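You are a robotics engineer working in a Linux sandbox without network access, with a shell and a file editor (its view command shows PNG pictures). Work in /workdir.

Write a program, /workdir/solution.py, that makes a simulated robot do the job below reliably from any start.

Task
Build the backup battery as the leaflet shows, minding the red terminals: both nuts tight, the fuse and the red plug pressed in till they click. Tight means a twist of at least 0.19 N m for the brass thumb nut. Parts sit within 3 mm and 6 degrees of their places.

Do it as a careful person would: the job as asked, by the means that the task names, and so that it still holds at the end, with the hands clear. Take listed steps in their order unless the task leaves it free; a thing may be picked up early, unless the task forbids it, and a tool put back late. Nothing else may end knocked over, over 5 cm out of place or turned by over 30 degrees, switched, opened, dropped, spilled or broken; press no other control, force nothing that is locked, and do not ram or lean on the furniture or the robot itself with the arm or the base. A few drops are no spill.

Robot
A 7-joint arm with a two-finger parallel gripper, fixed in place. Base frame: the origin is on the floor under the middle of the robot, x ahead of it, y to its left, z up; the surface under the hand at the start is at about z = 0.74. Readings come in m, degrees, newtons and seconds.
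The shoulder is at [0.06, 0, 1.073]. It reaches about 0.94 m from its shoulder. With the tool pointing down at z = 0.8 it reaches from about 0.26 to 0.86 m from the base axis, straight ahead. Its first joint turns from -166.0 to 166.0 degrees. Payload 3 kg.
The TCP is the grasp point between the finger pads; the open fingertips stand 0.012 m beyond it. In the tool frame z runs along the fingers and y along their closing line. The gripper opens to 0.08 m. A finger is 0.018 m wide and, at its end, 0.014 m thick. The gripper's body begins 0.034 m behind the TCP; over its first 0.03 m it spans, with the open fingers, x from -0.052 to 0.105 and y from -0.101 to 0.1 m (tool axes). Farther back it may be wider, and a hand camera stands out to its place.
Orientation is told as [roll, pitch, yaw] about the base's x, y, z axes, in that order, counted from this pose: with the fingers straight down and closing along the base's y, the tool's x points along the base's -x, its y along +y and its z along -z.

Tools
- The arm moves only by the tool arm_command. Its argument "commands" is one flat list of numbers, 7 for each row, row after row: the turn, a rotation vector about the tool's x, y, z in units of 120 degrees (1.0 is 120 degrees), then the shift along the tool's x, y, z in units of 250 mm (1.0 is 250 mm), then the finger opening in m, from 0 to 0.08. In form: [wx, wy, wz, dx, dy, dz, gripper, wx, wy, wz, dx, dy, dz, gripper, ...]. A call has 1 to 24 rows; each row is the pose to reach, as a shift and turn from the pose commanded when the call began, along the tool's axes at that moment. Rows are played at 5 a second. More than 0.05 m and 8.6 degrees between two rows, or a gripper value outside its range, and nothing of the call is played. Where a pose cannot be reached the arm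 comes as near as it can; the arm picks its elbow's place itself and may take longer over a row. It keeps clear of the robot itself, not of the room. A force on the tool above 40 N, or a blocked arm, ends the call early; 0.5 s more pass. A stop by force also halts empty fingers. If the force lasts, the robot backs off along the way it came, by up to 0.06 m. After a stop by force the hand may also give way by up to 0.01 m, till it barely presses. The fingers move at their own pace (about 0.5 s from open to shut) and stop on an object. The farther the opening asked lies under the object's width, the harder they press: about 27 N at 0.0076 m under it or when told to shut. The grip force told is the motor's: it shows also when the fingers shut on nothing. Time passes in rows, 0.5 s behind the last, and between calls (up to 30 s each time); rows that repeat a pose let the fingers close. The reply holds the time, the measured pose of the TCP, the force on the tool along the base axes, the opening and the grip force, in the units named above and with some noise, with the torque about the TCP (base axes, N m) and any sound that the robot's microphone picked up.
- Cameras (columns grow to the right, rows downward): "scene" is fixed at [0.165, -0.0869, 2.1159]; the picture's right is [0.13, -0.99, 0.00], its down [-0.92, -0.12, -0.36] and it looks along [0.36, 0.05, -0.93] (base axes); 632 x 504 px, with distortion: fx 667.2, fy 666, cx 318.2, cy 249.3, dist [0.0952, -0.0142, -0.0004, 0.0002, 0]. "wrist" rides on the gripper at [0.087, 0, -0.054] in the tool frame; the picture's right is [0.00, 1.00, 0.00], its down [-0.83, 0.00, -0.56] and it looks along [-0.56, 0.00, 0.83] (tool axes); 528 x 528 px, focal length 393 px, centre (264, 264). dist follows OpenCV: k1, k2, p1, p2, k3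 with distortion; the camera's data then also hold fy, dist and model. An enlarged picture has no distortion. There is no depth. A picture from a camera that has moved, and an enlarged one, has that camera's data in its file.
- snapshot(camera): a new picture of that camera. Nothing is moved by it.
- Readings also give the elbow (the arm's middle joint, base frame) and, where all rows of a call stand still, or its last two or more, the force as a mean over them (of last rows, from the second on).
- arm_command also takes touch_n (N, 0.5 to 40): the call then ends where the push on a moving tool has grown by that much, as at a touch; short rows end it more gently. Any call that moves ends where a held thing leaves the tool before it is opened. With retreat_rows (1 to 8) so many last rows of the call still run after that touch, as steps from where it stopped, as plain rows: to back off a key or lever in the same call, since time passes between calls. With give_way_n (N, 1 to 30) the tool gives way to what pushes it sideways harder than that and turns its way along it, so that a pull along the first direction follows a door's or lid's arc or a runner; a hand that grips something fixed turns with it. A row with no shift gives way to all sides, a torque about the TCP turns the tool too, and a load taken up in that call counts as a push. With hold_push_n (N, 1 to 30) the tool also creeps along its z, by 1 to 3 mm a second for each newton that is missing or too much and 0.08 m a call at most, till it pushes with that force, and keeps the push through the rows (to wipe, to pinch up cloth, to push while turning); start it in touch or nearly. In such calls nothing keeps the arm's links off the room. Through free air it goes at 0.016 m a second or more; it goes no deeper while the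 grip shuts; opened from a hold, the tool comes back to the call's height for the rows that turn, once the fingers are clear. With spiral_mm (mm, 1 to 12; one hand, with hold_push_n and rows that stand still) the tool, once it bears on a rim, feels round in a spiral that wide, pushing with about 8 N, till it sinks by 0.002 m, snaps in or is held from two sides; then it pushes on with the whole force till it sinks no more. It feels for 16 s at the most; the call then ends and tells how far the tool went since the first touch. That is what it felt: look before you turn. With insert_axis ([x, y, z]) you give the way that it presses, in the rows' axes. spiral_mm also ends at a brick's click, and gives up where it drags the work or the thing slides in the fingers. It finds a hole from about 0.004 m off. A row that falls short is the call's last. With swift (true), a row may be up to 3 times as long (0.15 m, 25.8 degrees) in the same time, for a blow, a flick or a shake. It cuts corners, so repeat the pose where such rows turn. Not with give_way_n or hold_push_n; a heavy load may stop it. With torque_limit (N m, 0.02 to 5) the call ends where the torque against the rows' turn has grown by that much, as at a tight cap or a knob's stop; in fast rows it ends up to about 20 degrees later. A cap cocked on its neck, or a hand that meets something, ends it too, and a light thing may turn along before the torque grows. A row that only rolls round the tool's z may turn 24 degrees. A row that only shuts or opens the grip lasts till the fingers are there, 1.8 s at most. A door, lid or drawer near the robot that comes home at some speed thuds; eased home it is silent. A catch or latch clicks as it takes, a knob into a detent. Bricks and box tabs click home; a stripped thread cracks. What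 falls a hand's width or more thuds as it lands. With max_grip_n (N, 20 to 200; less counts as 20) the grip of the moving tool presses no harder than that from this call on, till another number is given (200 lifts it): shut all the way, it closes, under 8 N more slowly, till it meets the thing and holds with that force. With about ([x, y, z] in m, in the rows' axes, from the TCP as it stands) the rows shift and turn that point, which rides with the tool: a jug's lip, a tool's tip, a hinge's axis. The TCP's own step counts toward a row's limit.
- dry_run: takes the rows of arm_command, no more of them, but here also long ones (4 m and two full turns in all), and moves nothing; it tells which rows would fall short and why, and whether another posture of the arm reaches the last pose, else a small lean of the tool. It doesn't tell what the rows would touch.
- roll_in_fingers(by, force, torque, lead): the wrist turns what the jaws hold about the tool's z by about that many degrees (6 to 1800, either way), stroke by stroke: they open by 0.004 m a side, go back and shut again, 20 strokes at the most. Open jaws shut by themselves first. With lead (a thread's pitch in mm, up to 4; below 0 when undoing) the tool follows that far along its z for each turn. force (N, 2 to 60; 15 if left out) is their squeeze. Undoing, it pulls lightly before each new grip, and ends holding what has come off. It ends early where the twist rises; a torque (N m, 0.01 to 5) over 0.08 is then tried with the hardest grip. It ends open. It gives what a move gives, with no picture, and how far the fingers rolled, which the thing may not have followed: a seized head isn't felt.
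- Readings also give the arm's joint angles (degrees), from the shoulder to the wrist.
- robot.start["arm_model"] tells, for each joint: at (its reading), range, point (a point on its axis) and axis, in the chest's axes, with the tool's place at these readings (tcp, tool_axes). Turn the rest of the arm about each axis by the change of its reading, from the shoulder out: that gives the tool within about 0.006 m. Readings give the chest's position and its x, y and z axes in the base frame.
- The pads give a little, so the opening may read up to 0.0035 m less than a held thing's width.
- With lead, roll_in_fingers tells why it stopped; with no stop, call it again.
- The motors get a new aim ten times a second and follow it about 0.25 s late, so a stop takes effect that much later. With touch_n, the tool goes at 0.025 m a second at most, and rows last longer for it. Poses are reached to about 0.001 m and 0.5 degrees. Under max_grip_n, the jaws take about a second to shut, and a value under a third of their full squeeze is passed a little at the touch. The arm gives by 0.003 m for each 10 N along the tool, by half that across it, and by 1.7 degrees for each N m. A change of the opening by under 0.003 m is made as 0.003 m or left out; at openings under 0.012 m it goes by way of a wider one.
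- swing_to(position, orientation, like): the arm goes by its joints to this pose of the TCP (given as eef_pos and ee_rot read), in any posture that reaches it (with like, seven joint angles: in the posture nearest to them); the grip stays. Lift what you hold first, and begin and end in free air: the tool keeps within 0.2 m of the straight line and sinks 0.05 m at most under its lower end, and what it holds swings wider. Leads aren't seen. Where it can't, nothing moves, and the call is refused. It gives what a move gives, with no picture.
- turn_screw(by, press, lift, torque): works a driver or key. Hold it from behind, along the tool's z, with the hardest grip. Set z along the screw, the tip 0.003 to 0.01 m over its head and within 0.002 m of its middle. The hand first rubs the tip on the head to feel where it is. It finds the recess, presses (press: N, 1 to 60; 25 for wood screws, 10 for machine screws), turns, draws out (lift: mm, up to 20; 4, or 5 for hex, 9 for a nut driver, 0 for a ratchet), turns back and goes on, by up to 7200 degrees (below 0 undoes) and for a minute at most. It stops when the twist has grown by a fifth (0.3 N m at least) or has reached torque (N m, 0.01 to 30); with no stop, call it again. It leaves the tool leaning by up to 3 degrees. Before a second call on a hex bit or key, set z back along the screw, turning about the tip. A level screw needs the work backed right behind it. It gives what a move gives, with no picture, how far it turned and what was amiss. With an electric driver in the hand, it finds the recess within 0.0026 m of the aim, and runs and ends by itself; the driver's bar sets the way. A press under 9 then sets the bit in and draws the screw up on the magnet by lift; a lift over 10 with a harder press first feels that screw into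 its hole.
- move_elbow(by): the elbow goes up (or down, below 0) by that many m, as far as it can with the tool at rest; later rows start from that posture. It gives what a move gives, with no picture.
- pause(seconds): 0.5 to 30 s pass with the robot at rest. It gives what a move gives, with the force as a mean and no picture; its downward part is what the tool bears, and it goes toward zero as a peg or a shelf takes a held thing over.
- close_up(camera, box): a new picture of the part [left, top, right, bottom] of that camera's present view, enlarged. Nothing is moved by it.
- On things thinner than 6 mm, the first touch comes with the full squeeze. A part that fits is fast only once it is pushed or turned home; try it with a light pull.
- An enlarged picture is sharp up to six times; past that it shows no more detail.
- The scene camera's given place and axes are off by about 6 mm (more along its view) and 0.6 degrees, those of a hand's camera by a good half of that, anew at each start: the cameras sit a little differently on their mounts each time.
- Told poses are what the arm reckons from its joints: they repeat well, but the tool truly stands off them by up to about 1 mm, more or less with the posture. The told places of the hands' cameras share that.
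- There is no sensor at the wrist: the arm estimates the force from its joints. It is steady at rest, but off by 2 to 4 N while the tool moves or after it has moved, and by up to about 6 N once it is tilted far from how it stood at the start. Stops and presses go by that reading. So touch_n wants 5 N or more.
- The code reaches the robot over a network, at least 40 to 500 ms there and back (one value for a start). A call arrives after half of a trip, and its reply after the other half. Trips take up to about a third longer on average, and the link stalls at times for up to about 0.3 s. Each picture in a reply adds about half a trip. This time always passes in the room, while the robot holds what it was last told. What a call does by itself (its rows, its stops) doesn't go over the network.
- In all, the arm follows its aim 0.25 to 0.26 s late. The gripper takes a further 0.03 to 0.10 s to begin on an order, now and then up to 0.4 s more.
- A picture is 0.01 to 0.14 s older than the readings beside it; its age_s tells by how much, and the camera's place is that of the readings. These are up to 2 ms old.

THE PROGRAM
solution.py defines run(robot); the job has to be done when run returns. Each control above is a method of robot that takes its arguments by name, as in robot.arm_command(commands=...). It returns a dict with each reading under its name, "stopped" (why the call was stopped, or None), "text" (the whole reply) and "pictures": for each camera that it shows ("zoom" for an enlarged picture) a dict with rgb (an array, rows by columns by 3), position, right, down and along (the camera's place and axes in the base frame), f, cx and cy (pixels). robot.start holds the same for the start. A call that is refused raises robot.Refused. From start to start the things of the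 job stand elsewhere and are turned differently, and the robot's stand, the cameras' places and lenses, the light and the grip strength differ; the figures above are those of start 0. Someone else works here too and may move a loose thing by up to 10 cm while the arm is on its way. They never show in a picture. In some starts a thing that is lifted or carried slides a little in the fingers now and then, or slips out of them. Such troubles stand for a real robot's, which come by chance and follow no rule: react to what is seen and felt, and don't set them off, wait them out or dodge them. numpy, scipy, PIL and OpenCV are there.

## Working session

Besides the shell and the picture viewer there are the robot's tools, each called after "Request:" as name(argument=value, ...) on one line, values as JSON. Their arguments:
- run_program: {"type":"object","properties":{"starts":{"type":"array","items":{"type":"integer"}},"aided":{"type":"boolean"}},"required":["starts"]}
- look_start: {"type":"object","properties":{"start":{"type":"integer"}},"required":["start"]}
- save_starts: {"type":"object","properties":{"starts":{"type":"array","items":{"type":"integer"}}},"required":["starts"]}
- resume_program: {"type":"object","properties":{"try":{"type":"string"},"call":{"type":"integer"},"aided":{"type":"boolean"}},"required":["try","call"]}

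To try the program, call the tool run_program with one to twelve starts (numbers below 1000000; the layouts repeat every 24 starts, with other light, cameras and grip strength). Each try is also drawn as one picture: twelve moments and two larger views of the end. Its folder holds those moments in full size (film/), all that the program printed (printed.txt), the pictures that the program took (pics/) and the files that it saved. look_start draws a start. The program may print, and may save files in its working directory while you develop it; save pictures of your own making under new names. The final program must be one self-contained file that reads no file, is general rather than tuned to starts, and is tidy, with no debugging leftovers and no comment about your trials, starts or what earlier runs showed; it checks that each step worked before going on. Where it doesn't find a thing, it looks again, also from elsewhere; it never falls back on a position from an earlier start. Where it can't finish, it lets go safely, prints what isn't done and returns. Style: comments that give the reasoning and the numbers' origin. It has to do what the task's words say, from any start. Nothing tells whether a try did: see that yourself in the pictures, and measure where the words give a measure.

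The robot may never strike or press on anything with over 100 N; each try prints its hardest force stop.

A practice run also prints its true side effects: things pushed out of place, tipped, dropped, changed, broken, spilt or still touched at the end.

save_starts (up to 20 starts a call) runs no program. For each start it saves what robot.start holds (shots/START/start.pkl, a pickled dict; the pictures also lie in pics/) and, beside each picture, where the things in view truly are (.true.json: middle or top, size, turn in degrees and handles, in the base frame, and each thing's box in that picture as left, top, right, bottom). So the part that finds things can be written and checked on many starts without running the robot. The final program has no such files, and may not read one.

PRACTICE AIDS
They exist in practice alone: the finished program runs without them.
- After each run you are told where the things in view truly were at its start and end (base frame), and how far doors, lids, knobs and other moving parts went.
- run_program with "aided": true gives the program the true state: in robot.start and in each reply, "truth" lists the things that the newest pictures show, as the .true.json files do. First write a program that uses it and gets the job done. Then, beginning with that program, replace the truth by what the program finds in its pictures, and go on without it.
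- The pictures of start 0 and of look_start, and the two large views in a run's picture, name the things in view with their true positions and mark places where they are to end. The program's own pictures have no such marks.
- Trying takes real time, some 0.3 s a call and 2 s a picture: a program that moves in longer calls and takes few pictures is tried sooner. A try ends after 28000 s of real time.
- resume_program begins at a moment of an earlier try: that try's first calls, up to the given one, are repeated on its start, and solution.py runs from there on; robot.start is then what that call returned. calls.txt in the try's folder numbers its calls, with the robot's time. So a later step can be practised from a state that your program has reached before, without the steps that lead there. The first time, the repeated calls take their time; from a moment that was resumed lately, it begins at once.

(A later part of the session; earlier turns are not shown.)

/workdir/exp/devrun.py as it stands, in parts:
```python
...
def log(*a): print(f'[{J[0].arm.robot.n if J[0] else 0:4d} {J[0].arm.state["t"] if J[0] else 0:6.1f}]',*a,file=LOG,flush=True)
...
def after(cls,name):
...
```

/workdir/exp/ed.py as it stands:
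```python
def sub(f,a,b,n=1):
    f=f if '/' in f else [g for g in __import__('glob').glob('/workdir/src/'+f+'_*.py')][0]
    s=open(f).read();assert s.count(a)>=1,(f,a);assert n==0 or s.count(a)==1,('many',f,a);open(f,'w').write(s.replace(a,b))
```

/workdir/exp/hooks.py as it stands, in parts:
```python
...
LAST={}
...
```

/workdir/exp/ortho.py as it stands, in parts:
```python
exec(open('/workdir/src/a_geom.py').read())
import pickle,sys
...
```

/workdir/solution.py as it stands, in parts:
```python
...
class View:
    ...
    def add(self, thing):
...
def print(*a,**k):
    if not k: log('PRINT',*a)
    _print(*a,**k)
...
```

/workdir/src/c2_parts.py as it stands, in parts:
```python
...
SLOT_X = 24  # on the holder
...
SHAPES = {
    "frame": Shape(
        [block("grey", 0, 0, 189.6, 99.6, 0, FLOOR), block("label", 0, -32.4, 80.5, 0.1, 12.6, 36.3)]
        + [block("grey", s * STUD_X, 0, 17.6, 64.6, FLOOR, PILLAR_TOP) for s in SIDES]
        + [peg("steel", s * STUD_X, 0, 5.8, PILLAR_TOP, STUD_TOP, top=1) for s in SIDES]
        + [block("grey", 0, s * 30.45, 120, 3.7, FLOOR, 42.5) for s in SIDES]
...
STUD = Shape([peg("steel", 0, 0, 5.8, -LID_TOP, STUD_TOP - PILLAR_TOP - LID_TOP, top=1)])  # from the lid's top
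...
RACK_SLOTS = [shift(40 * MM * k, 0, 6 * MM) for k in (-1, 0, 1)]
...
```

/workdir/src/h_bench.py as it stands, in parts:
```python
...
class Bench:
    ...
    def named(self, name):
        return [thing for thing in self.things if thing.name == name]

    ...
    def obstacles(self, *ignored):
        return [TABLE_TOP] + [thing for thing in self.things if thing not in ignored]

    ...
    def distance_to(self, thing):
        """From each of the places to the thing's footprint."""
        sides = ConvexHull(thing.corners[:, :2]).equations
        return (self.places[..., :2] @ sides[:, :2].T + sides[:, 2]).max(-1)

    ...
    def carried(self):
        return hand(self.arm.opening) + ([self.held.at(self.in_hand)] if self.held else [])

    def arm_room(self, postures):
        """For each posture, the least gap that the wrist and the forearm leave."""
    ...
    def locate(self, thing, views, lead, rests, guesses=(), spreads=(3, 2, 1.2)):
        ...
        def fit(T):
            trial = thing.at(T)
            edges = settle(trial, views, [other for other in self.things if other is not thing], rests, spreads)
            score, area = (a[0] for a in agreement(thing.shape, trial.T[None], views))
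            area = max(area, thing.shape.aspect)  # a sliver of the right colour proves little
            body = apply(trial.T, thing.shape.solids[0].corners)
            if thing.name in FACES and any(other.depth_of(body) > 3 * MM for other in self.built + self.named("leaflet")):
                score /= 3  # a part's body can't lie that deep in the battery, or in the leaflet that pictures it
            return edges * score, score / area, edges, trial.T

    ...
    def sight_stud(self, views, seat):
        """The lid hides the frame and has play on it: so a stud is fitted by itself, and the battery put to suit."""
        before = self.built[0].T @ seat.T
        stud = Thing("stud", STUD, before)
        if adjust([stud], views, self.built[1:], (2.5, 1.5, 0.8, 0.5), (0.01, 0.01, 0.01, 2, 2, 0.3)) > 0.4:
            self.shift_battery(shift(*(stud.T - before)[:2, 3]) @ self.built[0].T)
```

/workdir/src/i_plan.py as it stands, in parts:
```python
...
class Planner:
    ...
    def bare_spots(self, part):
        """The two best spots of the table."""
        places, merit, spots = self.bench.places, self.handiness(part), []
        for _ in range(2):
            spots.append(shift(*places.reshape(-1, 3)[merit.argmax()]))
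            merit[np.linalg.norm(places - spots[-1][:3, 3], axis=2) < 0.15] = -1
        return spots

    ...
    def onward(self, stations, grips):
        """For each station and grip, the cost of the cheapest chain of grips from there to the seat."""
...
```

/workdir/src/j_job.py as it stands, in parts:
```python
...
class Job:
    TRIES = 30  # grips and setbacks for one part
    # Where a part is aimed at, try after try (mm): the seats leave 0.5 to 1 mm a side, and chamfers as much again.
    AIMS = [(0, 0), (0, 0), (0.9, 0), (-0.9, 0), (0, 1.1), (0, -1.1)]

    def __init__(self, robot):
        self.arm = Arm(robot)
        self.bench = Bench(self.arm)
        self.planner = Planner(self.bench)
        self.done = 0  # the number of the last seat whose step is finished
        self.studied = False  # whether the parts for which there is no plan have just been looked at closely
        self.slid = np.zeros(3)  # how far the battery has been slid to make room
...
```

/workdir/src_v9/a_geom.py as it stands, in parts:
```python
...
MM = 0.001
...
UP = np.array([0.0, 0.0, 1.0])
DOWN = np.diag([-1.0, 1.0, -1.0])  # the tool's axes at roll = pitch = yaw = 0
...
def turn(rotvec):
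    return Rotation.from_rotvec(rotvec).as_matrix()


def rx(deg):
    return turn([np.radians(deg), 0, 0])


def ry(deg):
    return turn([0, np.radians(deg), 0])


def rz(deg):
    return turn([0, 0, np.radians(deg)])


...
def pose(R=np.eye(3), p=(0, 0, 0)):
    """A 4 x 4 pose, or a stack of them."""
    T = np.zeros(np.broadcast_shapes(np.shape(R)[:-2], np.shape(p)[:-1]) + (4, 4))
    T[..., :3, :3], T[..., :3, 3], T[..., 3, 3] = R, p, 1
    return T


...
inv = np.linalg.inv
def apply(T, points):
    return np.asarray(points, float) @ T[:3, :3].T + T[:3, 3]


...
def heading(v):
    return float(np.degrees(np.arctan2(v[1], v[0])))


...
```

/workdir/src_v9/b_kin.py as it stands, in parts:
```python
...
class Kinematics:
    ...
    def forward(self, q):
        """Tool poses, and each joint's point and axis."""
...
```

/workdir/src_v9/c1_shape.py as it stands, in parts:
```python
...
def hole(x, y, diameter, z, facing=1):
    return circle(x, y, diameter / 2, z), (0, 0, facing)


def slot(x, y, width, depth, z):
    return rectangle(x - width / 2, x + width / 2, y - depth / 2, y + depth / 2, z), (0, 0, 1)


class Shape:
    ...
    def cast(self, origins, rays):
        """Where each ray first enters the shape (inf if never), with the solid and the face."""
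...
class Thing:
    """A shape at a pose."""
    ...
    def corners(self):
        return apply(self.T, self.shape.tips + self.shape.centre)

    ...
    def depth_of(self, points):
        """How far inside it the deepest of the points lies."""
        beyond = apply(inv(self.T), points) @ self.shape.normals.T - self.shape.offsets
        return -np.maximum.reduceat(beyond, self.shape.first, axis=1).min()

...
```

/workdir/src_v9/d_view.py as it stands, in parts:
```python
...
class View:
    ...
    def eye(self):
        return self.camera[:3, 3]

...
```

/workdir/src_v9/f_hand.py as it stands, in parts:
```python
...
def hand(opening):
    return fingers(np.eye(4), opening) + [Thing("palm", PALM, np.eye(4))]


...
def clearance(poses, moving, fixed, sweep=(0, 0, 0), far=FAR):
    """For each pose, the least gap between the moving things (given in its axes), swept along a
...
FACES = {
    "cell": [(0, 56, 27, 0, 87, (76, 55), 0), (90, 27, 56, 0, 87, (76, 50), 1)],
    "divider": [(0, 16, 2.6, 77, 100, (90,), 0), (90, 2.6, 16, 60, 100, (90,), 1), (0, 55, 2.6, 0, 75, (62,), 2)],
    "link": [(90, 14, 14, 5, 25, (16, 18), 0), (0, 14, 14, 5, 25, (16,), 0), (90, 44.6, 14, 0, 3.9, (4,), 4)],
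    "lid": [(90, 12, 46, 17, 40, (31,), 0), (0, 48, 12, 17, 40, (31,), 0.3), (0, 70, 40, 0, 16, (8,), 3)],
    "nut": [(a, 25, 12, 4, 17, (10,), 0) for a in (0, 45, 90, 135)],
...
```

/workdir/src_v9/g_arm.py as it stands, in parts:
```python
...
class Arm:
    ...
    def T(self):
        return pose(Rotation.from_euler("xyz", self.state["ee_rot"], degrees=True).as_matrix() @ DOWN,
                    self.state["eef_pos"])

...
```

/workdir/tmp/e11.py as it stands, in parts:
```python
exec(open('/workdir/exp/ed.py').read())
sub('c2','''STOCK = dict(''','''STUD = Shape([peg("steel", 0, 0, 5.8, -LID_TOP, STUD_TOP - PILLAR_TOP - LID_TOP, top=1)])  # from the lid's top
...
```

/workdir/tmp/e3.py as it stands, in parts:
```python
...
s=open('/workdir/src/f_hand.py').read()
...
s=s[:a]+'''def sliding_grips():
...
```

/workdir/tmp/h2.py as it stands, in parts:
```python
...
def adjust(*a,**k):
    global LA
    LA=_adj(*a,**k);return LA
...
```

```bash
cd /workdir; cat > tmp/e12.py <<'E'
exec(open('/workdir/exp/ed.py').read())
sub('h','''        """The lid hides the frame and has play on it: so a stud is fitted by itself, and the battery put to suit."""
        before = self.built[0].T @ seat.T
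        stud = Thing("stud", STUD, before)
        if adjust([stud], views, self.built[1:], (2.5, 1.5, 0.8, 0.5), (0.01, 0.01, 0.01, 2, 2, 0.3)) > 0.4:
''','''        """The lid hides the frame and has play on it: so a stud is fitted by itself, and the battery put to suit.
        That holds across the line of sight; along it, a shift can't be told from one in height."""
        before = self.built[0].T @ seat.T
        stud = Thing("stud", STUD, before)
        axes = rz(heading(stud.middle - views[0].eye))
        if adjust([stud], views, self.built[1:], (2.5, 1.5, 0.8, 0.5), (0.01, 0.01, 0.01, 0.4, 2, 1), axes) > 0.3:
''')
sub('j','(0, 1.1), (0, -1.1)]','(0, 1.1), (0, -1.1), (0, 2), (0, -2)]')
E
python3 tmp/e12.py
cat >> exp/hooks.py <<'E'
@after(Bench,'sight_stud')
def _(s,views,seat):
    old=s.built[0].T;yield
    log('  stud %.2f'%LAST['adjust'],(inv(old)@s.built[0].T)[:2,3]*1e3)
E
OMP_NUM_THREADS=1 python3 tmp/h2.py 037_start15 037_start12 037_start14; cat src/a_geom.py src/c0_colours.py src/e_search.py
```

```text
037_start15 left nut  | n0.83 e0.55 [0.3 1.3] | n0.83 e0.50 [0.3 1.4] | n0.83 e0.55 [0.  1.5]   later: -0.07  1.79  5.73
037_start15 right nut  | n0.83 e0.58 [0.5 1.9] | n0.82 e0.42 [0.5 1.8] | n0.82 e0.56 [ 0.5 -0.2]   later: -0.1   2.04  6.67
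037_start12 left nut  | n0.87 e0.54 [-0.3  0.4]   later: -0.71  0.08  6.54
037_start12 right nut  | n0.78 e0.56 [-0.3  1.3]   later: -1.    1.24  5.44
037_start14 left nut  | n0.84 e0.29 [0. 0.]   later: -1.14  0.66  7.92
037_start14 right nut  | n0.83 e0.35 [-0.1  1.9]   later: -0.17  1.72  6.87
import copy
import itertools
from contextlib import contextmanager
from functools import cached_property

import cv2
import numpy as np
from scipy import ndimage
from scipy.spatial import ConvexHull, KDTree
from scipy.spatial.transform import Rotation

MM = 0.001
TABLE = 0.74
UP = np.array([0.0, 0.0, 1.0])
DOWN = np.diag([-1.0, 1.0, -1.0])  # the tool's axes at roll = pitch = yaw = 0


# ---------------------------------------------------------------- poses

def unit(v):
    v = np.asarray(v, float)
    return v / np.maximum(np.linalg.norm(v, axis=-1, keepdims=True), 1e-12)


def turn(rotvec):
    return Rotation.from_rotvec(rotvec).as_matrix()


def rx(deg):
    return turn([np.radians(deg), 0, 0])


def ry(deg):
    return turn([0, np.radians(deg), 0])


def rz(deg):
    return turn([0, 0, np.radians(deg)])


def tipping(a, b):
    """The shortest turn that takes direction a to direction b."""
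    return Rotation.align_vectors([b], [a])[0].as_matrix()


def pose(R=np.eye(3), p=(0, 0, 0)):
    """A 4 x 4 pose, or a stack of them."""
    T = np.zeros(np.broadcast_shapes(np.shape(R)[:-2], np.shape(p)[:-1]) + (4, 4))
    T[..., :3, :3], T[..., :3, 3], T[..., 3, 3] = R, p, 1
    return T


def shift(x=0.0, y=0.0, z=0.0):
    return pose(p=(x, y, z))


def nudge(x):
    """The pose for a turn x[:3] (rad) and a shift x[3:] (m)."""
    return pose(turn(x[:3]), x[3:6])


inv = np.linalg.inv


def apply(T, points):
    return np.asarray(points, float) @ T[:3, :3].T + T[:3, 3]


def rotvec_of(R):
    return Rotation.from_matrix(R).as_rotvec()


def angle_between(a, b):
    return float(np.degrees(np.arccos(np.clip(unit(a) @ unit(b), -1, 1))))


def gap(A, B):
    """Distance (m) and angle (degrees) between two poses."""
    return (float(np.linalg.norm(A[:3, 3] - B[:3, 3])),
            float(np.degrees(np.linalg.norm(rotvec_of(A[:3, :3].T @ B[:3, :3])))))


def alike(poses, T):
    """Which of the poses are within 3 cm and 30 degrees of T (a turn's trace is 1 + 2 cos)."""
    near = np.linalg.norm(poses[:, :3, 3] - T[:3, 3], axis=1) < 0.03
    return near & ((poses[:, :3, :3] * T[:3, :3]).sum((1, 2)) > 1 + 3 ** 0.5)


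def between(A, B, s):
    w = rotvec_of(A[:3, :3].T @ B[:3, :3])
    return pose(A[:3, :3] @ turn(w * s), A[:3, 3] + (B[:3, 3] - A[:3, 3]) * s)


def heading(v):
    return float(np.degrees(np.arctan2(v[1], v[0])))


def upright(T):
    """The pose with its tilt taken out."""
    return pose(rz(heading(T[:3, 0])), T[:3, 3])


# ---------------------------------------------------------------- colours
# Each surface as a heavy-tailed cloud in (log red/green, log blue/green, log brightness), with the
# table top as white. Per surface: its share of a picture, then the cloud's middle, spreads and
# correlations, measured on pictures of the parts in light and shade.

SURFACES = {
    "table": (0.6, (0.00, 0.00, 0.04), (0.018, 0.020, 0.102), (-0.22, -0.31, 0.35)),
    "shadow": (0.12, (0.04, -0.04, -0.25), (0.026, 0.024, 0.139), (-0.36, -0.36, 0.16)),
    "floor": (0.05, (0.39, -0.13, -0.29), (0.076, 0.054, 0.199), (-0.83, -0.68, 0.72)),
    "wood": (0.06, (0.22, -0.39, -0.18), (0.066, 0.072, 0.330), (-0.74, -0.74, 0.51)),
    "grey": (0.04, (-0.01, 0.04, -0.75), (0.030, 0.031, 0.386), (-0.43, -0.37, 0.26)),
    "black": (0.02, (0.06, 0.00, -1.46), (0.044, 0.037, 0.280), (-0.30, -0.49, 0.30)),
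    "blue": (0.02, (-0.34, 0.33, -0.33), (0.115, 0.072, 0.237), (-0.91, -0.23, 0.17)),
    "green": (0.01, (-0.06, -0.63, -0.71), (0.049, 0.100, 0.302), (0.10, -0.33, 0.62)),
    "white": (0.005, (-0.01, 0.04, 0.03), (0.019, 0.018, 0.127), (-0.17, -0.45, 0.29)),
    "silver": (0.005, (-0.01, 0.04, -0.45), (0.023, 0.021, 0.306), (-0.30, -0.35, 0.36)),
    "steel": (0.005, (0.07, -0.02, -0.42), (0.057, 0.036, 0.305), (-0.69, -0.40, 0.50)),
    "red": (0.004, (1.01, -0.05, -0.08), (0.265, 0.050, 0.224), (-0.81, -0.51, 0.56)),
    "yellow": (0.004, (0.11, -1.00, 0.06), (0.038, 0.170, 0.150), (0.22, -0.58, -0.34)),
    "label": (0.002, (0.20, -0.86, -0.25), (0.070, 0.110, 0.330), (0.00, -0.70, -0.20)),
    "orange": (0.003, (0.59, -0.64, -0.04), (0.094, 0.167, 0.207), (-0.57, -0.62, -0.09)),
    "copper": (0.003, (0.56, -0.40, -0.59), (0.308, 0.219, 0.475), (-0.88, -0.36, 0.12)),
    "brass": (0.003, (0.35, -0.89, -0.52), (0.109, 0.129, 0.353), (-0.44, -0.77, 0.17)),
}
SURFACE_NUMBER = {name: k for k, name in enumerate(SURFACES)}
GLOSSY = ("steel", "orange", "copper", "brass")
MARKS = ("red", "label")  # all that tells one end of a cell, the lid or the frame from the other



# ---------------------------------------------------------------- finding things

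def agreement(shape, poses, views, rivals=1.0, only=SURFACES):
    """For each pose, the area (m^2, over the views) whose colours speak for it less the area that
    speaks against it, and the whole area that would show. What the things painted into the views
    explain is taken off, unless rivals is 0. Only the named surfaces count."""
    points, layer, shown = shape.patches
    shown = shown * np.isin(layer, [SURFACE_NUMBER[name] for name in only])
    score, area = np.zeros(len(poses)), np.zeros(len(poses))
    for view in views:
        local = inv(view.camera) @ poses
        R, t = local[:, :3, :3], local[:, :3, 3]
        toward = -((R @ shape.centre + t)[:, None] @ R)[:, 0]
        placed = points @ R.transpose(0, 2, 1) + t[:, None]
        square, seen = view.lookup(placed)
        nearness = placed[..., 2].mean() / placed[..., 2].clip(0.02)  # what is nearer covers more pixels
        weight = shown[(toward @ DIRECTIONS.T).argmax(1)] * seen * nearness ** 2
        fit = view.likeness.ravel()[layer * view.depth.size + square] - rivals * view.claim.ravel()[square]
        score += (weight * fit.clip(-1)).sum(1)
        area += weight.sum(1)
    return score, area


def orient(thing, views):
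    """Turn the thing end for end if its marks show better that way. Tells whether they did."""
    if thing.name == "nut" and abs(thing.T[2, 2]) < 0.9:  # round as it is, it can be gripped on the level
        thing.T = thing.T @ pose(rz(heading(thing.T[2, :2]) - 90))
    ways = thing.T @ pose(np.array([rz(0), rz(180)]))
    marks = agreement(thing.shape, ways, views, rivals=0, only=MARKS)[0]
    turned = thing.name != "plug" and marks[1] > marks[0]
    thing.T = ways[int(turned)]
    return turned


def nearest_views(views, point, count):
    """The views that show the point from nearest by, as far as it is in plain sight."""
    def merit(view):
        local = apply(inv(view.camera), point + 25 * MM * spiral(12))
        return view.lookup(local)[1].mean() ** 2 * view.f / np.linalg.norm(local[0])
    return sorted(views, key=merit, reverse=True)[:count]


def leads(shape, views, grid, allowed):
    """Places in the grid, best first, where all views that see them show the colour of the shape's first solid."""
    votes, voters = np.zeros(grid.shape[:3]), np.full(grid.shape[:3], 0.7)
    for view in views:
        square, seen = view.lookup(apply(inv(view.camera), grid[allowed]))
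        votes[allowed] += seen * (view.likeness[shape.layers[0]] - view.claim).clip(0).ravel()[square]
        voters[allowed] += seen
    step = grid[1, 0, 0, 0] - grid[0, 0, 0, 0]
    evidence = ndimage.gaussian_filter((votes / voters) ** 2, max(0.6, 0.2 * shape.radius / step), mode="constant")
    evidence *= allowed
    peaks = (evidence == ndimage.maximum_filter(evidence, 2 * int(0.7 * shape.radius / step) + 1)) & (evidence > 0.02)
    return grid[peaks][np.argsort(-evidence[peaks])]


def laid(shape, R, xy, lift):
    """Poses with these turns, the middle over xy and the lowest point lift above the table."""
    height = TABLE + lift - (R[:, 2] @ shape.tips.T).min(1)
    return pose(R, np.column_stack([xy, height]) - R @ shape.centre)


def search(shape, views, lead, rng, rests):
    """Poses near the lead that the colours agree with, best first: random poses on the rests to begin
    with, then the best of them, of as many rests as may be, are each improved by ever smaller changes.
    Only one in three may leave the table."""
    n, chains, brood = 3000, 18, 24
    rest = rng.integers(len(rests), size=n)
    R = turn(rng.uniform(-np.pi, np.pi, (n, 1)) * UP) @ rests[rest]
    xy = lead[:2] + rng.normal(size=(n, 2)) * 0.35 * shape.radius
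    lift = (lead[2] - TABLE + (R[:, 2] @ shape.tips.T).min(1) + rng.normal(size=n) * 5 * MM).clip(0)
    free = rng.random(n) < 1 / 3
    lift *= free
    order = np.argsort(-agreement(shape, laid(shape, R, xy, lift), views)[0])[:100]
    kind = (2 * rest + free)[order]
    best = order[np.argsort(np.tril(kind == kind[:, None]).sum(1), kind="stable")[:chains]]
    for size in np.geomspace(1, 0.1, 14):
        R, xy, lift, free = (np.repeat(a[best], brood, 0) for a in (R, xy, lift, free))
        change = rng.normal(size=(len(R), 6)) * size * (rng.random((len(R), 6)) < (0.3, 0.3, 0.7, 0.7, 0.7, 0.3))
        change[::brood] = 0
        R = turn(change[:, :3] * 0.3) @ R
        xy, lift = xy + change[:, 3:5] * 0.2 * shape.radius, (lift + change[:, 5] * 0.2 * shape.radius).clip(0) * free
        score = agreement(shape, laid(shape, R, xy, lift), views)[0]
        best = score.reshape(chains, brood).argmax(1) + brood * np.arange(chains)
    return laid(shape, R, xy, lift)[best[np.argsort(-score[best])]]


def search_held(load, views, tool, rng):
    """Poses of a part between the pads that the colours agree with, best first. It may have slid
    along them and swivelled round the closing line."""
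    chains, brood, scale = 6, 40, (0.25, 5 * MM, 7 * MM)

    def poses(x):
        slid = pose(turn(x[:, :1] * (0, 1, 0)), x[:, 1:2] * (1, 0, 0) + x[:, 2:] * UP)
        return tool @ shift(z=6 * MM) @ slid @ shift(z=-6 * MM) @ inv(tool) @ load.T

    low, high = (-1, -12 * MM, -8 * MM), (1, 12 * MM, 20 * MM)  # farther, and the pads would have lost it
    x = (rng.normal(size=(1500, 3)) * scale * (1.6, 1, 1) + (0, 0, 4 * MM)).clip(low, high)
    x = x[np.argsort(-agreement(load.shape, poses(x), views)[0])[:chains]]
    for size in np.geomspace(0.5, 0.05, 8):
        change = rng.normal(size=(chains * brood, 3)) * scale * size
        change[::brood] = 0
        x = (np.repeat(x, brood, 0) + change).clip(low, high)
        score = agreement(load.shape, poses(x), views)[0].reshape(chains, brood)
        x = x[score.argmax(1) + brood * np.arange(chains)]
    return poses(x[np.argsort(-score.max(1))])


def rested(thing, rests, lift=0.0):
    """The pose of the thing put flat on the nearest of its rests, lift over the table, and the turn that takes."""
    up = rests[(rests[:, 2] @ thing.T[2, :3]).argmax(), 2]
    R = tipping(thing.T[:3, :3] @ up, UP) @ thing.T[:3, :3]
    return laid(thing.shape, R[None], thing.middle[None, :2], lift)[0], angle_between(up, thing.T[2, :3])


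def settle(thing, views, others, rests, spreads):
    """Fit the thing's edges, freely and, if that may be so, as lying flat on the table or on what is
    under its middle. Returns the share of its edges that were found."""
    others = [other for other in others if other is not thing]
    free = adjust([thing], views, others, spreads, ANYHOW)
    under = min([other.shape.cast(apply(inv(other.T), thing.middle), -other.T[2:3, :3])[0][0] for other in others] + [1])
    floor = max(0, thing.middle[2] - under - TABLE) if thing.lift > 3 * MM else 0
    T, tilt = rested(thing, rests, floor)
    if tilt < 25 and -10 * MM < thing.lift - floor < 5 * MM:
        flat = thing.at(T)
        found = adjust([flat], views, others, spreads[-3:], ON_TABLE)
        if found > 0.93 * free:
            thing.T = flat.T
            return found
    thing.T = shift(z=max(0, -thing.lift - 1 * MM)) @ thing.T
    return free


def white_of(views):
    """The table top fills most of the pictures and is their brightest wide surface."""
    pixels = np.concatenate([view.rgb[::4, ::4].reshape(-1, 3) for view in views]).astype(np.float32)
    low, high = np.percentile(pixels[:, 1], (65, 95))
    return np.median(pixels[(pixels[:, 1] >= low) & (pixels[:, 1] <= high)], 0)


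def table_margin(views, places):
    """How far inside the table's outline each of a grid of places lies."""
    votes = np.zeros(places.shape[:2])
    for view in views:
        square, seen = view.lookup(apply(inv(view.camera), places))
        bare = view.likeness[[SURFACE_NUMBER["table"], SURFACE_NUMBER["shadow"]]].max(0).ravel()[square] > -0.1
        votes += seen * np.where(bare, 1, -1)
    regions = ndimage.label(ndimage.binary_opening(votes > 0, iterations=2))[0]
    top = regions == np.bincount(regions[regions > 0]).argmax()
    sides = ConvexHull(places[top][:, :2]).equations
    return -(places[..., :2] @ sides[:, :2].T + sides[:, 2]).max(-1)


def landmarks(views):
    """Points in space that two of the views both show."""
    sift, features, points = cv2.SIFT_create(1500), [], [np.zeros((0, 3))]
    for view in views:
        keys, looks = sift.detectAndCompute(cv2.cvtColor(view.rgb, cv2.COLOR_RGB2GRAY), None)
        if len(keys) > 2:
            features.append((view.eye, unit(view.rays([np.add(k.pt, 0.5) for k in keys])), looks))
    for (a, rays_a, looks_a), (b, rays_b, looks_b) in itertools.combinations(features, 2):
        pairs = [(m.queryIdx, m.trainIdx) for m, second in cv2.BFMatcher().knnMatch(looks_a, looks_b, k=2)
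                 if m.distance < 0.8 * second.distance]
        i, j = np.array(pairs, int).reshape(-1, 2).T
        u, v = rays_a[i], rays_b[j]
        n = np.cross(u, v)
        s, t = ((np.cross(b - a, w) * n).sum(1, keepdims=True) / ((n * n).sum(1, keepdims=True) + 1e-12)
                for w in (v, u))
        meet = (np.linalg.norm(a + s * u - b - t * v, axis=1) < 6 * MM) & (np.linalg.norm(n, axis=1) > 0.14)
        points.append((a + s * u)[meet & (np.minimum(s, t)[:, 0] > 0.1)])
    return np.concatenate(points)


def find_leaflet(views):
    """The leaflet, an A3 card that leans back by 30 degrees, from the print on it: a list of one or none."""
    points = landmarks(views)
    points = points[(points[:, 2] > TABLE + 0.015) & (points[:, 2] < TABLE + 0.27)]
    if len(points) < 20:
        return []
    attitudes = turn(np.radians(np.arange(0, 360, 0.5))[:, None] * UP) @ rx(-30)
    depths = np.sort(attitudes[:, :, 1] @ points.T, axis=1)
    counts = np.array([np.searchsorted(d, d + 8 * MM) - np.arange(len(d)) for d in depths])
    k, first = np.unravel_index(counts.argmax(), counts.shape)
    if counts[k, first] < 20:
        return []
    R, local = attitudes[k], points @ attitudes[k]
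    local = local[np.abs(local[:, 1] - depths[k, first] - 4 * MM) < 4.1 * MM]
    left, right = np.percentile(local[:, 0], (1, 99))
    middle = R @ ((left + right) / 2, np.median(local[:, 1]), 0)
    # The print spans 385 mm; what wasn't seen of it may lie on either side. The stand is behind the card.
    width = 425 + max(0, 385 - (right - left) / MM)
    return [Thing("leaflet", Shape([block("table", 0, 29, width, 60, 0, 305)]),
                  pose(R, middle + R[:, 2] * (TABLE - middle[2]) / R[2, 2]))]
```

```bash
cd /workdir; cat build.py; python3 build.py; awk 'length>120 {print FILENAME":"FNR": "length}' src/*.py | wc -l; awk 'length>120 {print FILENAME":"FNR": "length}' src/*.py | tr '\n' ' '; python3 - <<'E'
import re,ast
s=open('/workdir/solution.py').read()
t=ast.parse(s)
names=set()
for n in ast.walk(t):
    if isinstance(n,(ast.FunctionDef,ast.ClassDef)): names.add(n.name)
for n in t.body:
    if isinstance(n,ast.Assign):
        for x in ast.walk(n.targets[0]):
            if isinstance(x,ast.Name): names.add(x.id)
for n in ast.walk(t):
    if isinstance(n,ast.Attribute) and isinstance(n.ctx,ast.Store): names.add(n.attr)
print([n for n in names if len(re.findall(r'\b'+n+r'\b',s))<2])
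E
python3 -m pyflakes solution.py 2>&1 | head; cat src/c1_shape.py
```

```text
"""build.py            -> solution.py from src/
   build.py a.py b.py  -> the same, with development files appended"""
import glob,sys
s=''.join(open(f).read() for f in sorted(glob.glob('/workdir/src/*.py')))
for f in sys.argv[1:]: s+='\n\n'+open(f).read()
compile(s,'solution.py','exec');open('/workdir/solution.py','w').write(s);print(s.count('\n'),'lines')
2527 lines
14
src/c1_shape.py:105: 123 src/c2_parts.py:40: 129 src/c2_parts.py:46: 124 src/e_search.py:123: 121 src/h_bench.py:93: 124 src/h_bench.py:219: 122 src/h_bench.py:291: 122 src/h_bench.py:421: 124 src/i_plan.py:57: 123 src/i_plan.py:134: 121 src/i_plan.py:302: 121 src/i_plan.py:349: 121 src/j_job.py:175: 125 src/j_job.py:295: 122 ['__add__']
python3.13: No module named pyflakes

# ---------------------------------------------------------------- shapes

def spiral(count):
    """So many directions, spread evenly."""
    z, a = 1 - (2 * np.arange(count) + 1) / count, np.arange(count) * np.pi * (3 - 5 ** 0.5)
    return np.stack([np.sqrt(1 - z * z) * np.cos(a), np.sqrt(1 - z * z) * np.sin(a), z], 1)


DIRECTIONS = spiral(200)


class Solid:
    """A convex piece: rings of corners (mm, anticlockwise) stacked along z."""

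    def __init__(self, rings, colour):
        self.rings, self.colour = np.array(rings, float), colour
        levels, k = self.rings.shape[:2]
        self.corners = self.rings.reshape(-1, 3) * MM
        at = np.arange(levels * k).reshape(levels, k)
        self.faces = [[at[l, i], at[l, (i + 1) % k], at[l + 1, (i + 1) % k], at[l + 1, i]]
                      for l in range(levels - 1) for i in range(k)] + [list(at[0, ::-1]), list(at[-1])]
        polygons = [self.corners[f] for f in self.faces]
        self.normals = unit([np.cross(p, np.roll(p, -1, 0)).sum(0) for p in polygons])
        self.offsets = np.array([n @ p[0] for n, p in zip(self.normals, polygons)])
        owner = {(a, b): n for n, f in enumerate(self.faces) for a, b in zip(f, f[1:] + f[:1])}
        self.edges = np.array([(a, b, n, owner[b, a]) for (a, b), n in owner.items() if a < b])

    def moved(self, T):
        return Solid(apply(T, self.rings * MM) / MM, self.colour)

    def boxes(self):
        """Boxes that fill it, each as its middle and three half edges: one, or four for a round piece."""
        z = unit(self.rings[-1].mean(0) - self.rings[0].mean(0))
        x = unit(self.rings[0, 1] - self.rings[0, 0])
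        axes = np.array([x, np.cross(z, x), z])
        low, high = (self.corners @ axes.T).min(0), (self.corners @ axes.T).max(0)
        middle, half = (low + high) / 2 @ axes, (high - low) / 2
        if self.rings.shape[1] == 4 or half[0] < 4 * MM:
            return [np.vstack([middle, axes * half[:, None]])]
        return [np.vstack([middle, rz(a) @ axes * (half * (0.96, 0.4, 1))[:, None]]) for a in (0, 45, 90, 135)]


def rectangle(x0, x1, y0, y1, z):
    return [(x0, y0, z), (x1, y0, z), (x1, y1, z), (x0, y1, z)]


def circle(x, y, r, z):
    a = np.linspace(0, 2 * np.pi, 24, endpoint=False)
    r = r * 1.006  # a 24-gon this much wider has the circle's mean radius
    return np.stack([x + r * np.cos(a), y + r * np.sin(a), np.full(24, float(z))], 1)


def chamfered(z0, z1, foot, top):
    """(height, inset) of the rings of a piece with chamfers at its foot and top."""
    return [(z0, foot)] * bool(foot) + [(z0 + foot, 0), (z1 - top, 0)] + [(z1, top)] * bool(top)


def block(colour, x, y, width, depth, z0, z1, foot=0, top=0):
    return Solid([rectangle(x - width / 2 + c, x + width / 2 - c, y - depth / 2 + c, y + depth / 2 - c, z)
                  for z, c in chamfered(z0, z1, foot, top)], colour)


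def peg(colour, x, y, diameter, z0, z1, foot=0, top=0):
    return Solid([circle(x, y, diameter / 2 - c, z) for z, c in chamfered(z0, z1, foot, top)], colour)


def hole(x, y, diameter, z, facing=1):
    return circle(x, y, diameter / 2, z), (0, 0, facing)


def slot(x, y, width, depth, z):
    return rectangle(x - width / 2, x + width / 2, y - depth / 2, y + depth / 2, z), (0, 0, 1)


class Shape:
    """A rigid thing: convex solids, and the rims of holes drawn on their faces."""

    def __init__(self, solids, rims=()):
        self.solids = solids
        self.normals = np.concatenate([s.normals for s in solids])
        self.offsets = np.concatenate([s.offsets for s in solids])
        self.first = np.cumsum([0] + [len(s.normals) for s in solids[:-1]])
        self.layers = np.array([SURFACE_NUMBER[s.colour] for s in solids])
        self.corners = np.concatenate([s.corners for s in solids])
        low, high = self.corners.min(0), self.corners.max(0)
        self.centre, self.size = (low + high) / 2, high - low
        self.radius = float(np.linalg.norm(self.corners - self.centre, axis=1).max())
        ends = [s.corners[s.edges[:, :2]] for s in solids]
        sides = [s.normals[s.edges[:, 2:]] for s in solids]
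        self.n_solid_edges = sum(len(e) for e in ends)
        for ring, normal in rims:
            ring = np.array(ring, float) * MM
            ends.append(np.stack([ring, np.roll(ring, -1, 0)], 1))
            sides.append(np.tile(np.array(normal, float), (len(ring), 2, 1)))
        self.ends, self.sides = np.concatenate(ends), np.concatenate(sides)
        self.creased = (self.sides[:, 0] * self.sides[:, 1]).sum(1) < 0.93  # over 21 degrees
        self.creased[self.n_solid_edges:] = True
        self.boxes = np.concatenate([s.boxes() for s in solids])
        self.hull = ConvexHull(self.corners)
        self.tips = self.corners[self.hull.vertices] - self.centre

    @cached_property
    def mass_centre(self):
        return np.average([s.corners.mean(0) for s in self.solids], 0, [ConvexHull(s.corners).volume for s in self.solids])

    def toppling(self, rest, axis):
        """By how many degrees it can be tipped from the rest about the level axis till it would fall over."""
        R = turn(np.radians(np.arange(3, 90))[:, None] * axis) @ rest
        heights = -(R[:, 2] @ (self.corners - self.mass_centre).T).min(1)
        return 3 + np.append(np.diff(heights) < 0, True).argmax()

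    @cached_property
    def rests(self):
        """The turns that lay the shape on each of the large faces of its hull."""
        normals, offsets = self.hull.equations[:, :3], self.hull.equations[:, 3]
        exits = (DIRECTIONS @ normals.T / -(offsets + normals @ self.centre)).argmax(1)
        _, face, count = np.unique(normals[exits].round(3) + 0.0, axis=0, return_index=True, return_counts=True)
        return np.array([tipping(n, -UP) for n in normals[exits[face[count >= 3]]]])

    @cached_property
    def patches(self):
        """Some 300 surface points, their surfaces' numbers, and the area that each shows to the DIRECTIONS."""
        fans = [np.array([s.corners[[f[0], f[i], f[i + 1]]] for f in s.faces for i in range(1, len(f) - 1)])
                for s in self.solids]
        spans = [np.cross(t[:, 1] - t[:, 0], t[:, 2] - t[:, 0]) / 2 for t in fans]
        totals = np.array([np.linalg.norm(s, axis=1).sum() for s in spans])
        counts = np.ceil(360 * totals ** 0.7 / (totals ** 0.7).sum()).astype(int)  # small solids get extra
        points, normals = [], []
        for t, span, total, n in zip(fans, spans, totals, counts):
            k = np.searchsorted(np.cumsum(np.linalg.norm(span, axis=1)), (np.arange(n) + 0.5) / n * total)
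            u, v = np.sqrt((np.arange(n) + 0.5) * 0.755 % 1)[:, None], ((np.arange(n) + 0.5) * 0.57 % 1)[:, None]
            points.append(t[k, 0] * (1 - u) + t[k, 1] * u * (1 - v) + t[k, 2] * u * v)
            normals.append(unit(span[k]))
        points, normals = np.concatenate(points), np.concatenate(normals)
        shown = np.clip(DIRECTIONS @ normals.T, 0, None) * np.repeat(totals / counts, counts)
        for d, row in zip(DIRECTIONS, shown):
            live = row > 0
            row[live] *= np.isinf(self.cast((points + 0.05 * MM * normals)[live], np.tile(d, (live.sum(), 1)))[0])
        keep = shown.any(0)
        return points[keep], np.repeat(self.layers, counts)[keep], shown[:, keep]

    @cached_property
    def aspect(self):
        """The area that one picture commonly shows of it."""
        return np.median(self.patches[2].sum(1))

    def cast(self, origins, rays):
        """Where each ray first enters the shape (inf if never), with the solid and the face."""
        toward = rays @ self.normals.T
        toward = np.where(np.abs(toward) < 1e-12, 1e-12, toward)
        t = (self.offsets - np.atleast_2d(origins) @ self.normals.T) / toward
        entries = np.where(toward < 0, t, -np.inf)
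        enter = np.maximum.reduceat(entries, self.first, axis=1)
        leave = np.minimum.reduceat(np.where(toward > 0, t, np.inf), self.first, axis=1)
        enter = np.where((enter < leave) & (leave > 0), enter, np.inf)
        depth = enter.min(1)
        return depth, enter.argmin(1), (entries == depth[:, None]).argmax(1)

    def visible_edges(self, eye, spacing):
        """Points, about spacing apart, on the edges that show from the eye: their edges' numbers
        and their shares of the way along."""
        facing = ((eye - self.ends[:, :1]) * self.sides).sum(2) > 0
        live = np.nonzero(np.where(self.creased, facing.any(1), facing[:, 0] != facing[:, 1]))[0]
        along = self.ends[live, 1] - self.ends[live, 0]
        length = np.linalg.norm(np.cross(along, unit(self.ends[live, 0] - eye)), axis=1)
        total = np.cumsum(length)
        marks = np.arange(spacing / 2, total[-1], spacing)
        k = np.searchsorted(total, marks)
        edge, share = live[k], 1 - (total[k] - marks) / length[k]
        points = self.edge_points(edge, share)
        # Rays just to each side tell whether the edge is hidden, or a mere seam in one face.
        rays, distance = unit(points - eye), np.linalg.norm(points - eye, axis=1)
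        aside = unit(np.cross(along[k], rays)) * 0.1 * MM
        (d1, s1, f1), (d2, s2, f2) = (self.cast(eye, unit(points + a - eye)) for a in (aside, -aside))
        seam = (np.isfinite(d1 + d2) & (self.layers[s1] == self.layers[s2]) & (edge < self.n_solid_edges)
                & ((self.normals[f1] * self.normals[f2]).sum(1) > 0.999) & (np.maximum(d1, d2) < distance + MM))
        keep = (np.minimum(d1, d2) > distance - 1.2 * MM) & ~seam
        return edge[keep], share[keep]

    def edge_points(self, edge, share):
        return self.ends[edge, 0] + (self.ends[edge, 1] - self.ends[edge, 0]) * share[:, None]


class Thing:
    """A shape at a pose."""

    def __init__(self, name, shape, T):
        self.name, self.shape, self.T = name, shape, T
        self.views = []  # those taken of it since it last moved
        self.tried = []  # the grips that were tried on it, as tool poses in its axes

    @property
    def middle(self):
        return apply(self.T, self.shape.centre)

    @property
    def lift(self):
        """The height of its lowest point over the table."""
        return float(self.corners[:, 2].min()) - TABLE

    @property
    def corners(self):
        return apply(self.T, self.shape.tips + self.shape.centre)

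    @property
    def surface(self):
        """Points all over it, and closely along its edges."""
        edges = np.linspace(self.shape.ends[:, 0], self.shape.ends[:, 1], int(self.shape.radius / MM) // 2)
        return apply(self.T, np.vstack([edges.reshape(-1, 3), self.shape.patches[0]]))

    def depth_of(self, points):
        """How far inside it the deepest of the points lies."""
        beyond = apply(inv(self.T), points) @ self.shape.normals.T - self.shape.offsets
        return -np.maximum.reduceat(beyond, self.shape.first, axis=1).min()

    def at(self, T):
        return Thing(self.name, self.shape, T)


def move_together(things, T):
    """Move the things as one piece till the first is at T."""
    change = T @ inv(things[0].T)
    for thing in things:
        thing.T = change @ thing.T


def joined(things, T):
    """The things as one shape, in the axes of T."""
    return Shape([solid.moved(inv(T) @ thing.T) for thing in things for solid in thing.shape.solids])
```

```bash
cd /workdir; awk 'length>120 {print FILENAME":"FNR": "$0}' src/*.py
```

```text
src/c1_shape.py:105:         return np.average([s.corners.mean(0) for s in self.solids], 0, [ConvexHull(s.corners).volume for s in self.solids])
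src/c2_parts.py:40:     "nut": Shape([peg("brass", 0, 0, 25, 4, 17), peg("brass", 0, 0, 17.5, 0, 4)], [hole(0, 0, 6.7, 17), hole(0, 0, 6.7, 0, -1)]),
src/c2_parts.py:46:     "holder": Shape([block("wood", 0, 0, 90, 44, 0, 16)], [slot(-SLOT_X, 0, 6.1, 25, 16), slot(SLOT_X, 0, 13.7, 13.7, 16)]),
src/e_search.py:123:     under = min([other.shape.cast(apply(inv(other.T), thing.middle), -other.T[2:3, :3])[0][0] for other in others] + [1])
src/h_bench.py:93:             room = min(clearance(arm.kin.forward(way)[0], self.carried(), self.obstacles()).min(), self.arm_room(way).min())
src/h_bench.py:219:             if thing.name in FACES and any(other.depth_of(body) > 3 * MM for other in self.built + self.named("leaflet")):
src/h_bench.py:291:         pieces = [Thing("divider", SHAPES["divider"], T) for T in RACK_SLOTS] + [Thing("rack", SHAPES["rack"], np.eye(4))]
src/h_bench.py:421:         _, edges, found = max([(1.06 * edges, edges, found)] + [(e, e, at) for e, at in fits], key=lambda result: result[0])
src/i_plan.py:57:     "divider": [ry(90), ry(-90)], "fuse": [ry(90), ry(-90), rx(90), rx(-90)], "plug": [ry(108), ry(-108), rx(90), rx(-90)]}
src/i_plan.py:134:         free = np.min([bench.margin.clip(None, 0.15)] + [bench.distance_to(t) for t in bench.things if t is not part], 0)
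src/i_plan.py:302:             room = min(clearance(tools, hand(0.03), bench.obstacles(*bench.built)).min(), bench.arm_room(postures).min())
src/i_plan.py:349:             totals = self.onward(stations, grips)[:, 0] + [2 * self.DEAD_END * bool(regrip and s.seat) for s in stations]
src/j_job.py:175:         tools = self.planner.bare_spots(bench.held)[0] @ pose(turn(np.arange(8)[:, None] * np.pi / 4 * UP) @ DOWN, 0.15 * UP)
src/j_job.py:295:         astray = [part for part in parts if (np.abs(apply(inv(bench.built[0].T), part.middle)[:2]) < (0.09, 0.045)).all()]
```

```bash
cd /workdir; cat > tmp/e13.py <<'E'
exec(open('/workdir/exp/ed.py').read())
sub('c1','''        return np.average([s.corners.mean(0) for s in self.solids], 0, [ConvexHull(s.corners).volume for s in self.solids])
''','''        volumes = [ConvexHull(s.corners).volume for s in self.solids]
        return np.average([s.corners.mean(0) for s in self.solids], 0, volumes)
''')
sub('c2',''', 17.5, 0, 4)], [hole(0, 0, 6.7, 17)''',''', 17.5, 0, 4)],
                 [hole(0, 0, 6.7, 17)''')
sub('c2',''', 44, 0, 16)], [slot(-SLOT_X''',''', 44, 0, 16)],
                    [slot(-SLOT_X''')
sub('e','''    under = min([other.shape.cast(apply(inv(other.T), thing.middle), -other.T[2:3, :3])[0][0] for other in others] + [1])
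''','''    under = min((other.shape.cast(apply(inv(other.T), thing.middle), -other.T[2:3, :3])[0][0] for other in others),
                default=np.inf)
''')
sub('h','''            room = min(clearance(arm.kin.forward(way)[0], self.carried(), self.obstacles()).min(), self.arm_room(way).min())
            if room < 25 * MM''','''            gaps = clearance(arm.kin.forward(way)[0], self.carried(), self.obstacles()), self.arm_room(way)
            if np.min(gaps) < 25 * MM''')
sub('h','''            body = apply(trial.T, thing.shape.solids[0].corners)
            if thing.name in FACES and any(other.depth_of(body) > 3 * MM for other in self.built + self.named("leaflet")):
''','''            body, solid = apply(trial.T, thing.shape.solids[0].corners), self.built + self.named("leaflet")
            if thing.name in FACES and any(other.depth_of(body) > 3 * MM for other in solid):
''')
sub('h','''        pieces = [Thing("divider", SHAPES["divider"], T) for T in RACK_SLOTS] + [Thing("rack", SHAPES["rack"], np.eye(4))]
''','''        pieces = [Thing("divider", SHAPES["divider"], T) for T in RACK_SLOTS]
        pieces.append(Thing("rack", SHAPES["rack"], np.eye(4)))
''')
sub('h','''        _, edges, found = max([(1.06 * edges, edges, found)] + [(e, e, at) for e, at in fits], key=lambda result: result[0])
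''','''        rivals = [rival for rival in fits if rival[0] > 1.06 * edges]
        edges, found = max(rivals, key=lambda rival: rival[0], default=(edges, found))
''')
sub('i','''rx(90), rx(-90)], "plug": [ry(108)''','''rx(90), rx(-90)],
    "plug": [ry(108)''')
sub('i','''        free = np.min([bench.margin.clip(None, 0.15)] + [bench.distance_to(t) for t in bench.things if t is not part], 0)
''','''        distances = [bench.distance_to(thing) for thing in bench.things if thing is not part]
        free = np.min([bench.margin.clip(None, 0.15)] + distances, 0)
''')
sub('i','''            room = min(clearance(tools, hand(0.03), bench.obstacles(*bench.built)).min(), bench.arm_room(postures).min())
''','''            room = np.min([clearance(tools, hand(0.03), bench.obstacles(*bench.built)), bench.arm_room(postures)])
''')
sub('i','''            totals = self.onward(stations, grips)[:, 0] + [2 * self.DEAD_END * bool(regrip and s.seat) for s in stations]
''','''            shunned = np.array([bool(regrip and station.seat) for station in stations])
            totals = self.onward(stations, grips)[:, 0] + 2 * self.DEAD_END * shunned
''')
sub('j','''        tools = self.planner.bare_spots(bench.held)[0] @ pose(turn(np.arange(8)[:, None] * np.pi / 4 * UP) @ DOWN, 0.15 * UP)
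''','''        turns = np.array([rz(yaw) @ DOWN for yaw in range(0, 360, 45)])
        tools = self.planner.bare_spots(bench.held)[0] @ pose(turns, 0.15 * UP)
''')
sub('j','''        astray = [part for part in parts if (np.abs(apply(inv(bench.built[0].T), part.middle)[:2]) < (0.09, 0.045)).all()]
''','''        into_frame = inv(bench.built[0].T)
        astray = [part for part in parts if (np.abs(apply(into_frame, part.middle)[:2]) < (0.09, 0.045)).all()]
''')
s=open('/workdir/src/a_geom.py').read()
open('/workdir/src/a_geom.py','w').write('''"""Builds the backup battery as its leaflet shows: four cells, three dividers, three links, the lid,
two thumb nuts, the fuse and the plug.

Every thing on the table has a model of boxes and pegs. The hand camera finds it by its colours, and
its edges give its pose to about half a millimetre, on the table, in the fingers and in its seat. For each
part the planner picks a grip that has room at both ends of the way, or else a chain of grips with
put-downs between them. Whatever goes amiss raises a Setback, upon which things are looked at anew.
"""
'''+s)
E
python3 tmp/e13.py; awk 'length>120 {print FILENAME":"FNR": "$0}' src/*.py; grep -n "def _(s,part,turns\|hover_over\|'press'" exp/*.py; python3 build.py exp/devrun.py exp/hooks.py exp/full.py; OMP_NUM_THREADS=1 python3 exp/plansim_main.py 27 & OMP_NUM_THREADS=1 python3 exp/plansim_main.py 34; wait; cp -r src src_v10
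```

```text
2704 lines
27 c 18>18 |c 6>6 |c 12>12 |c 18>18 |d 0>0 |d 0>0 |d 0>0 |l 12>12 |l 12>12 |l 12>12[0] 12>12 |l AHEAD [-28. -21.   0.] 5>6 |n 0>0 |n SHOVE [-25.   0.   0.] lean27 5s 18>18 |f 6>6[90] 12>78 |p 30>78 30s
34 c 18>18 |c 6>6 |c 30>30[0] 6>6 |c 12>12[0] 18>18 |d 0>0 |d 0>0 |d 0>0 |l 12>12 |l 12>12 |l SHOVE [-80.   0.   0.] lean20 2s 0>0M[0] 12>12 |l 20>30 |n 0>0 |n 0>0 |f 12>78 |p 30>78 40s
```

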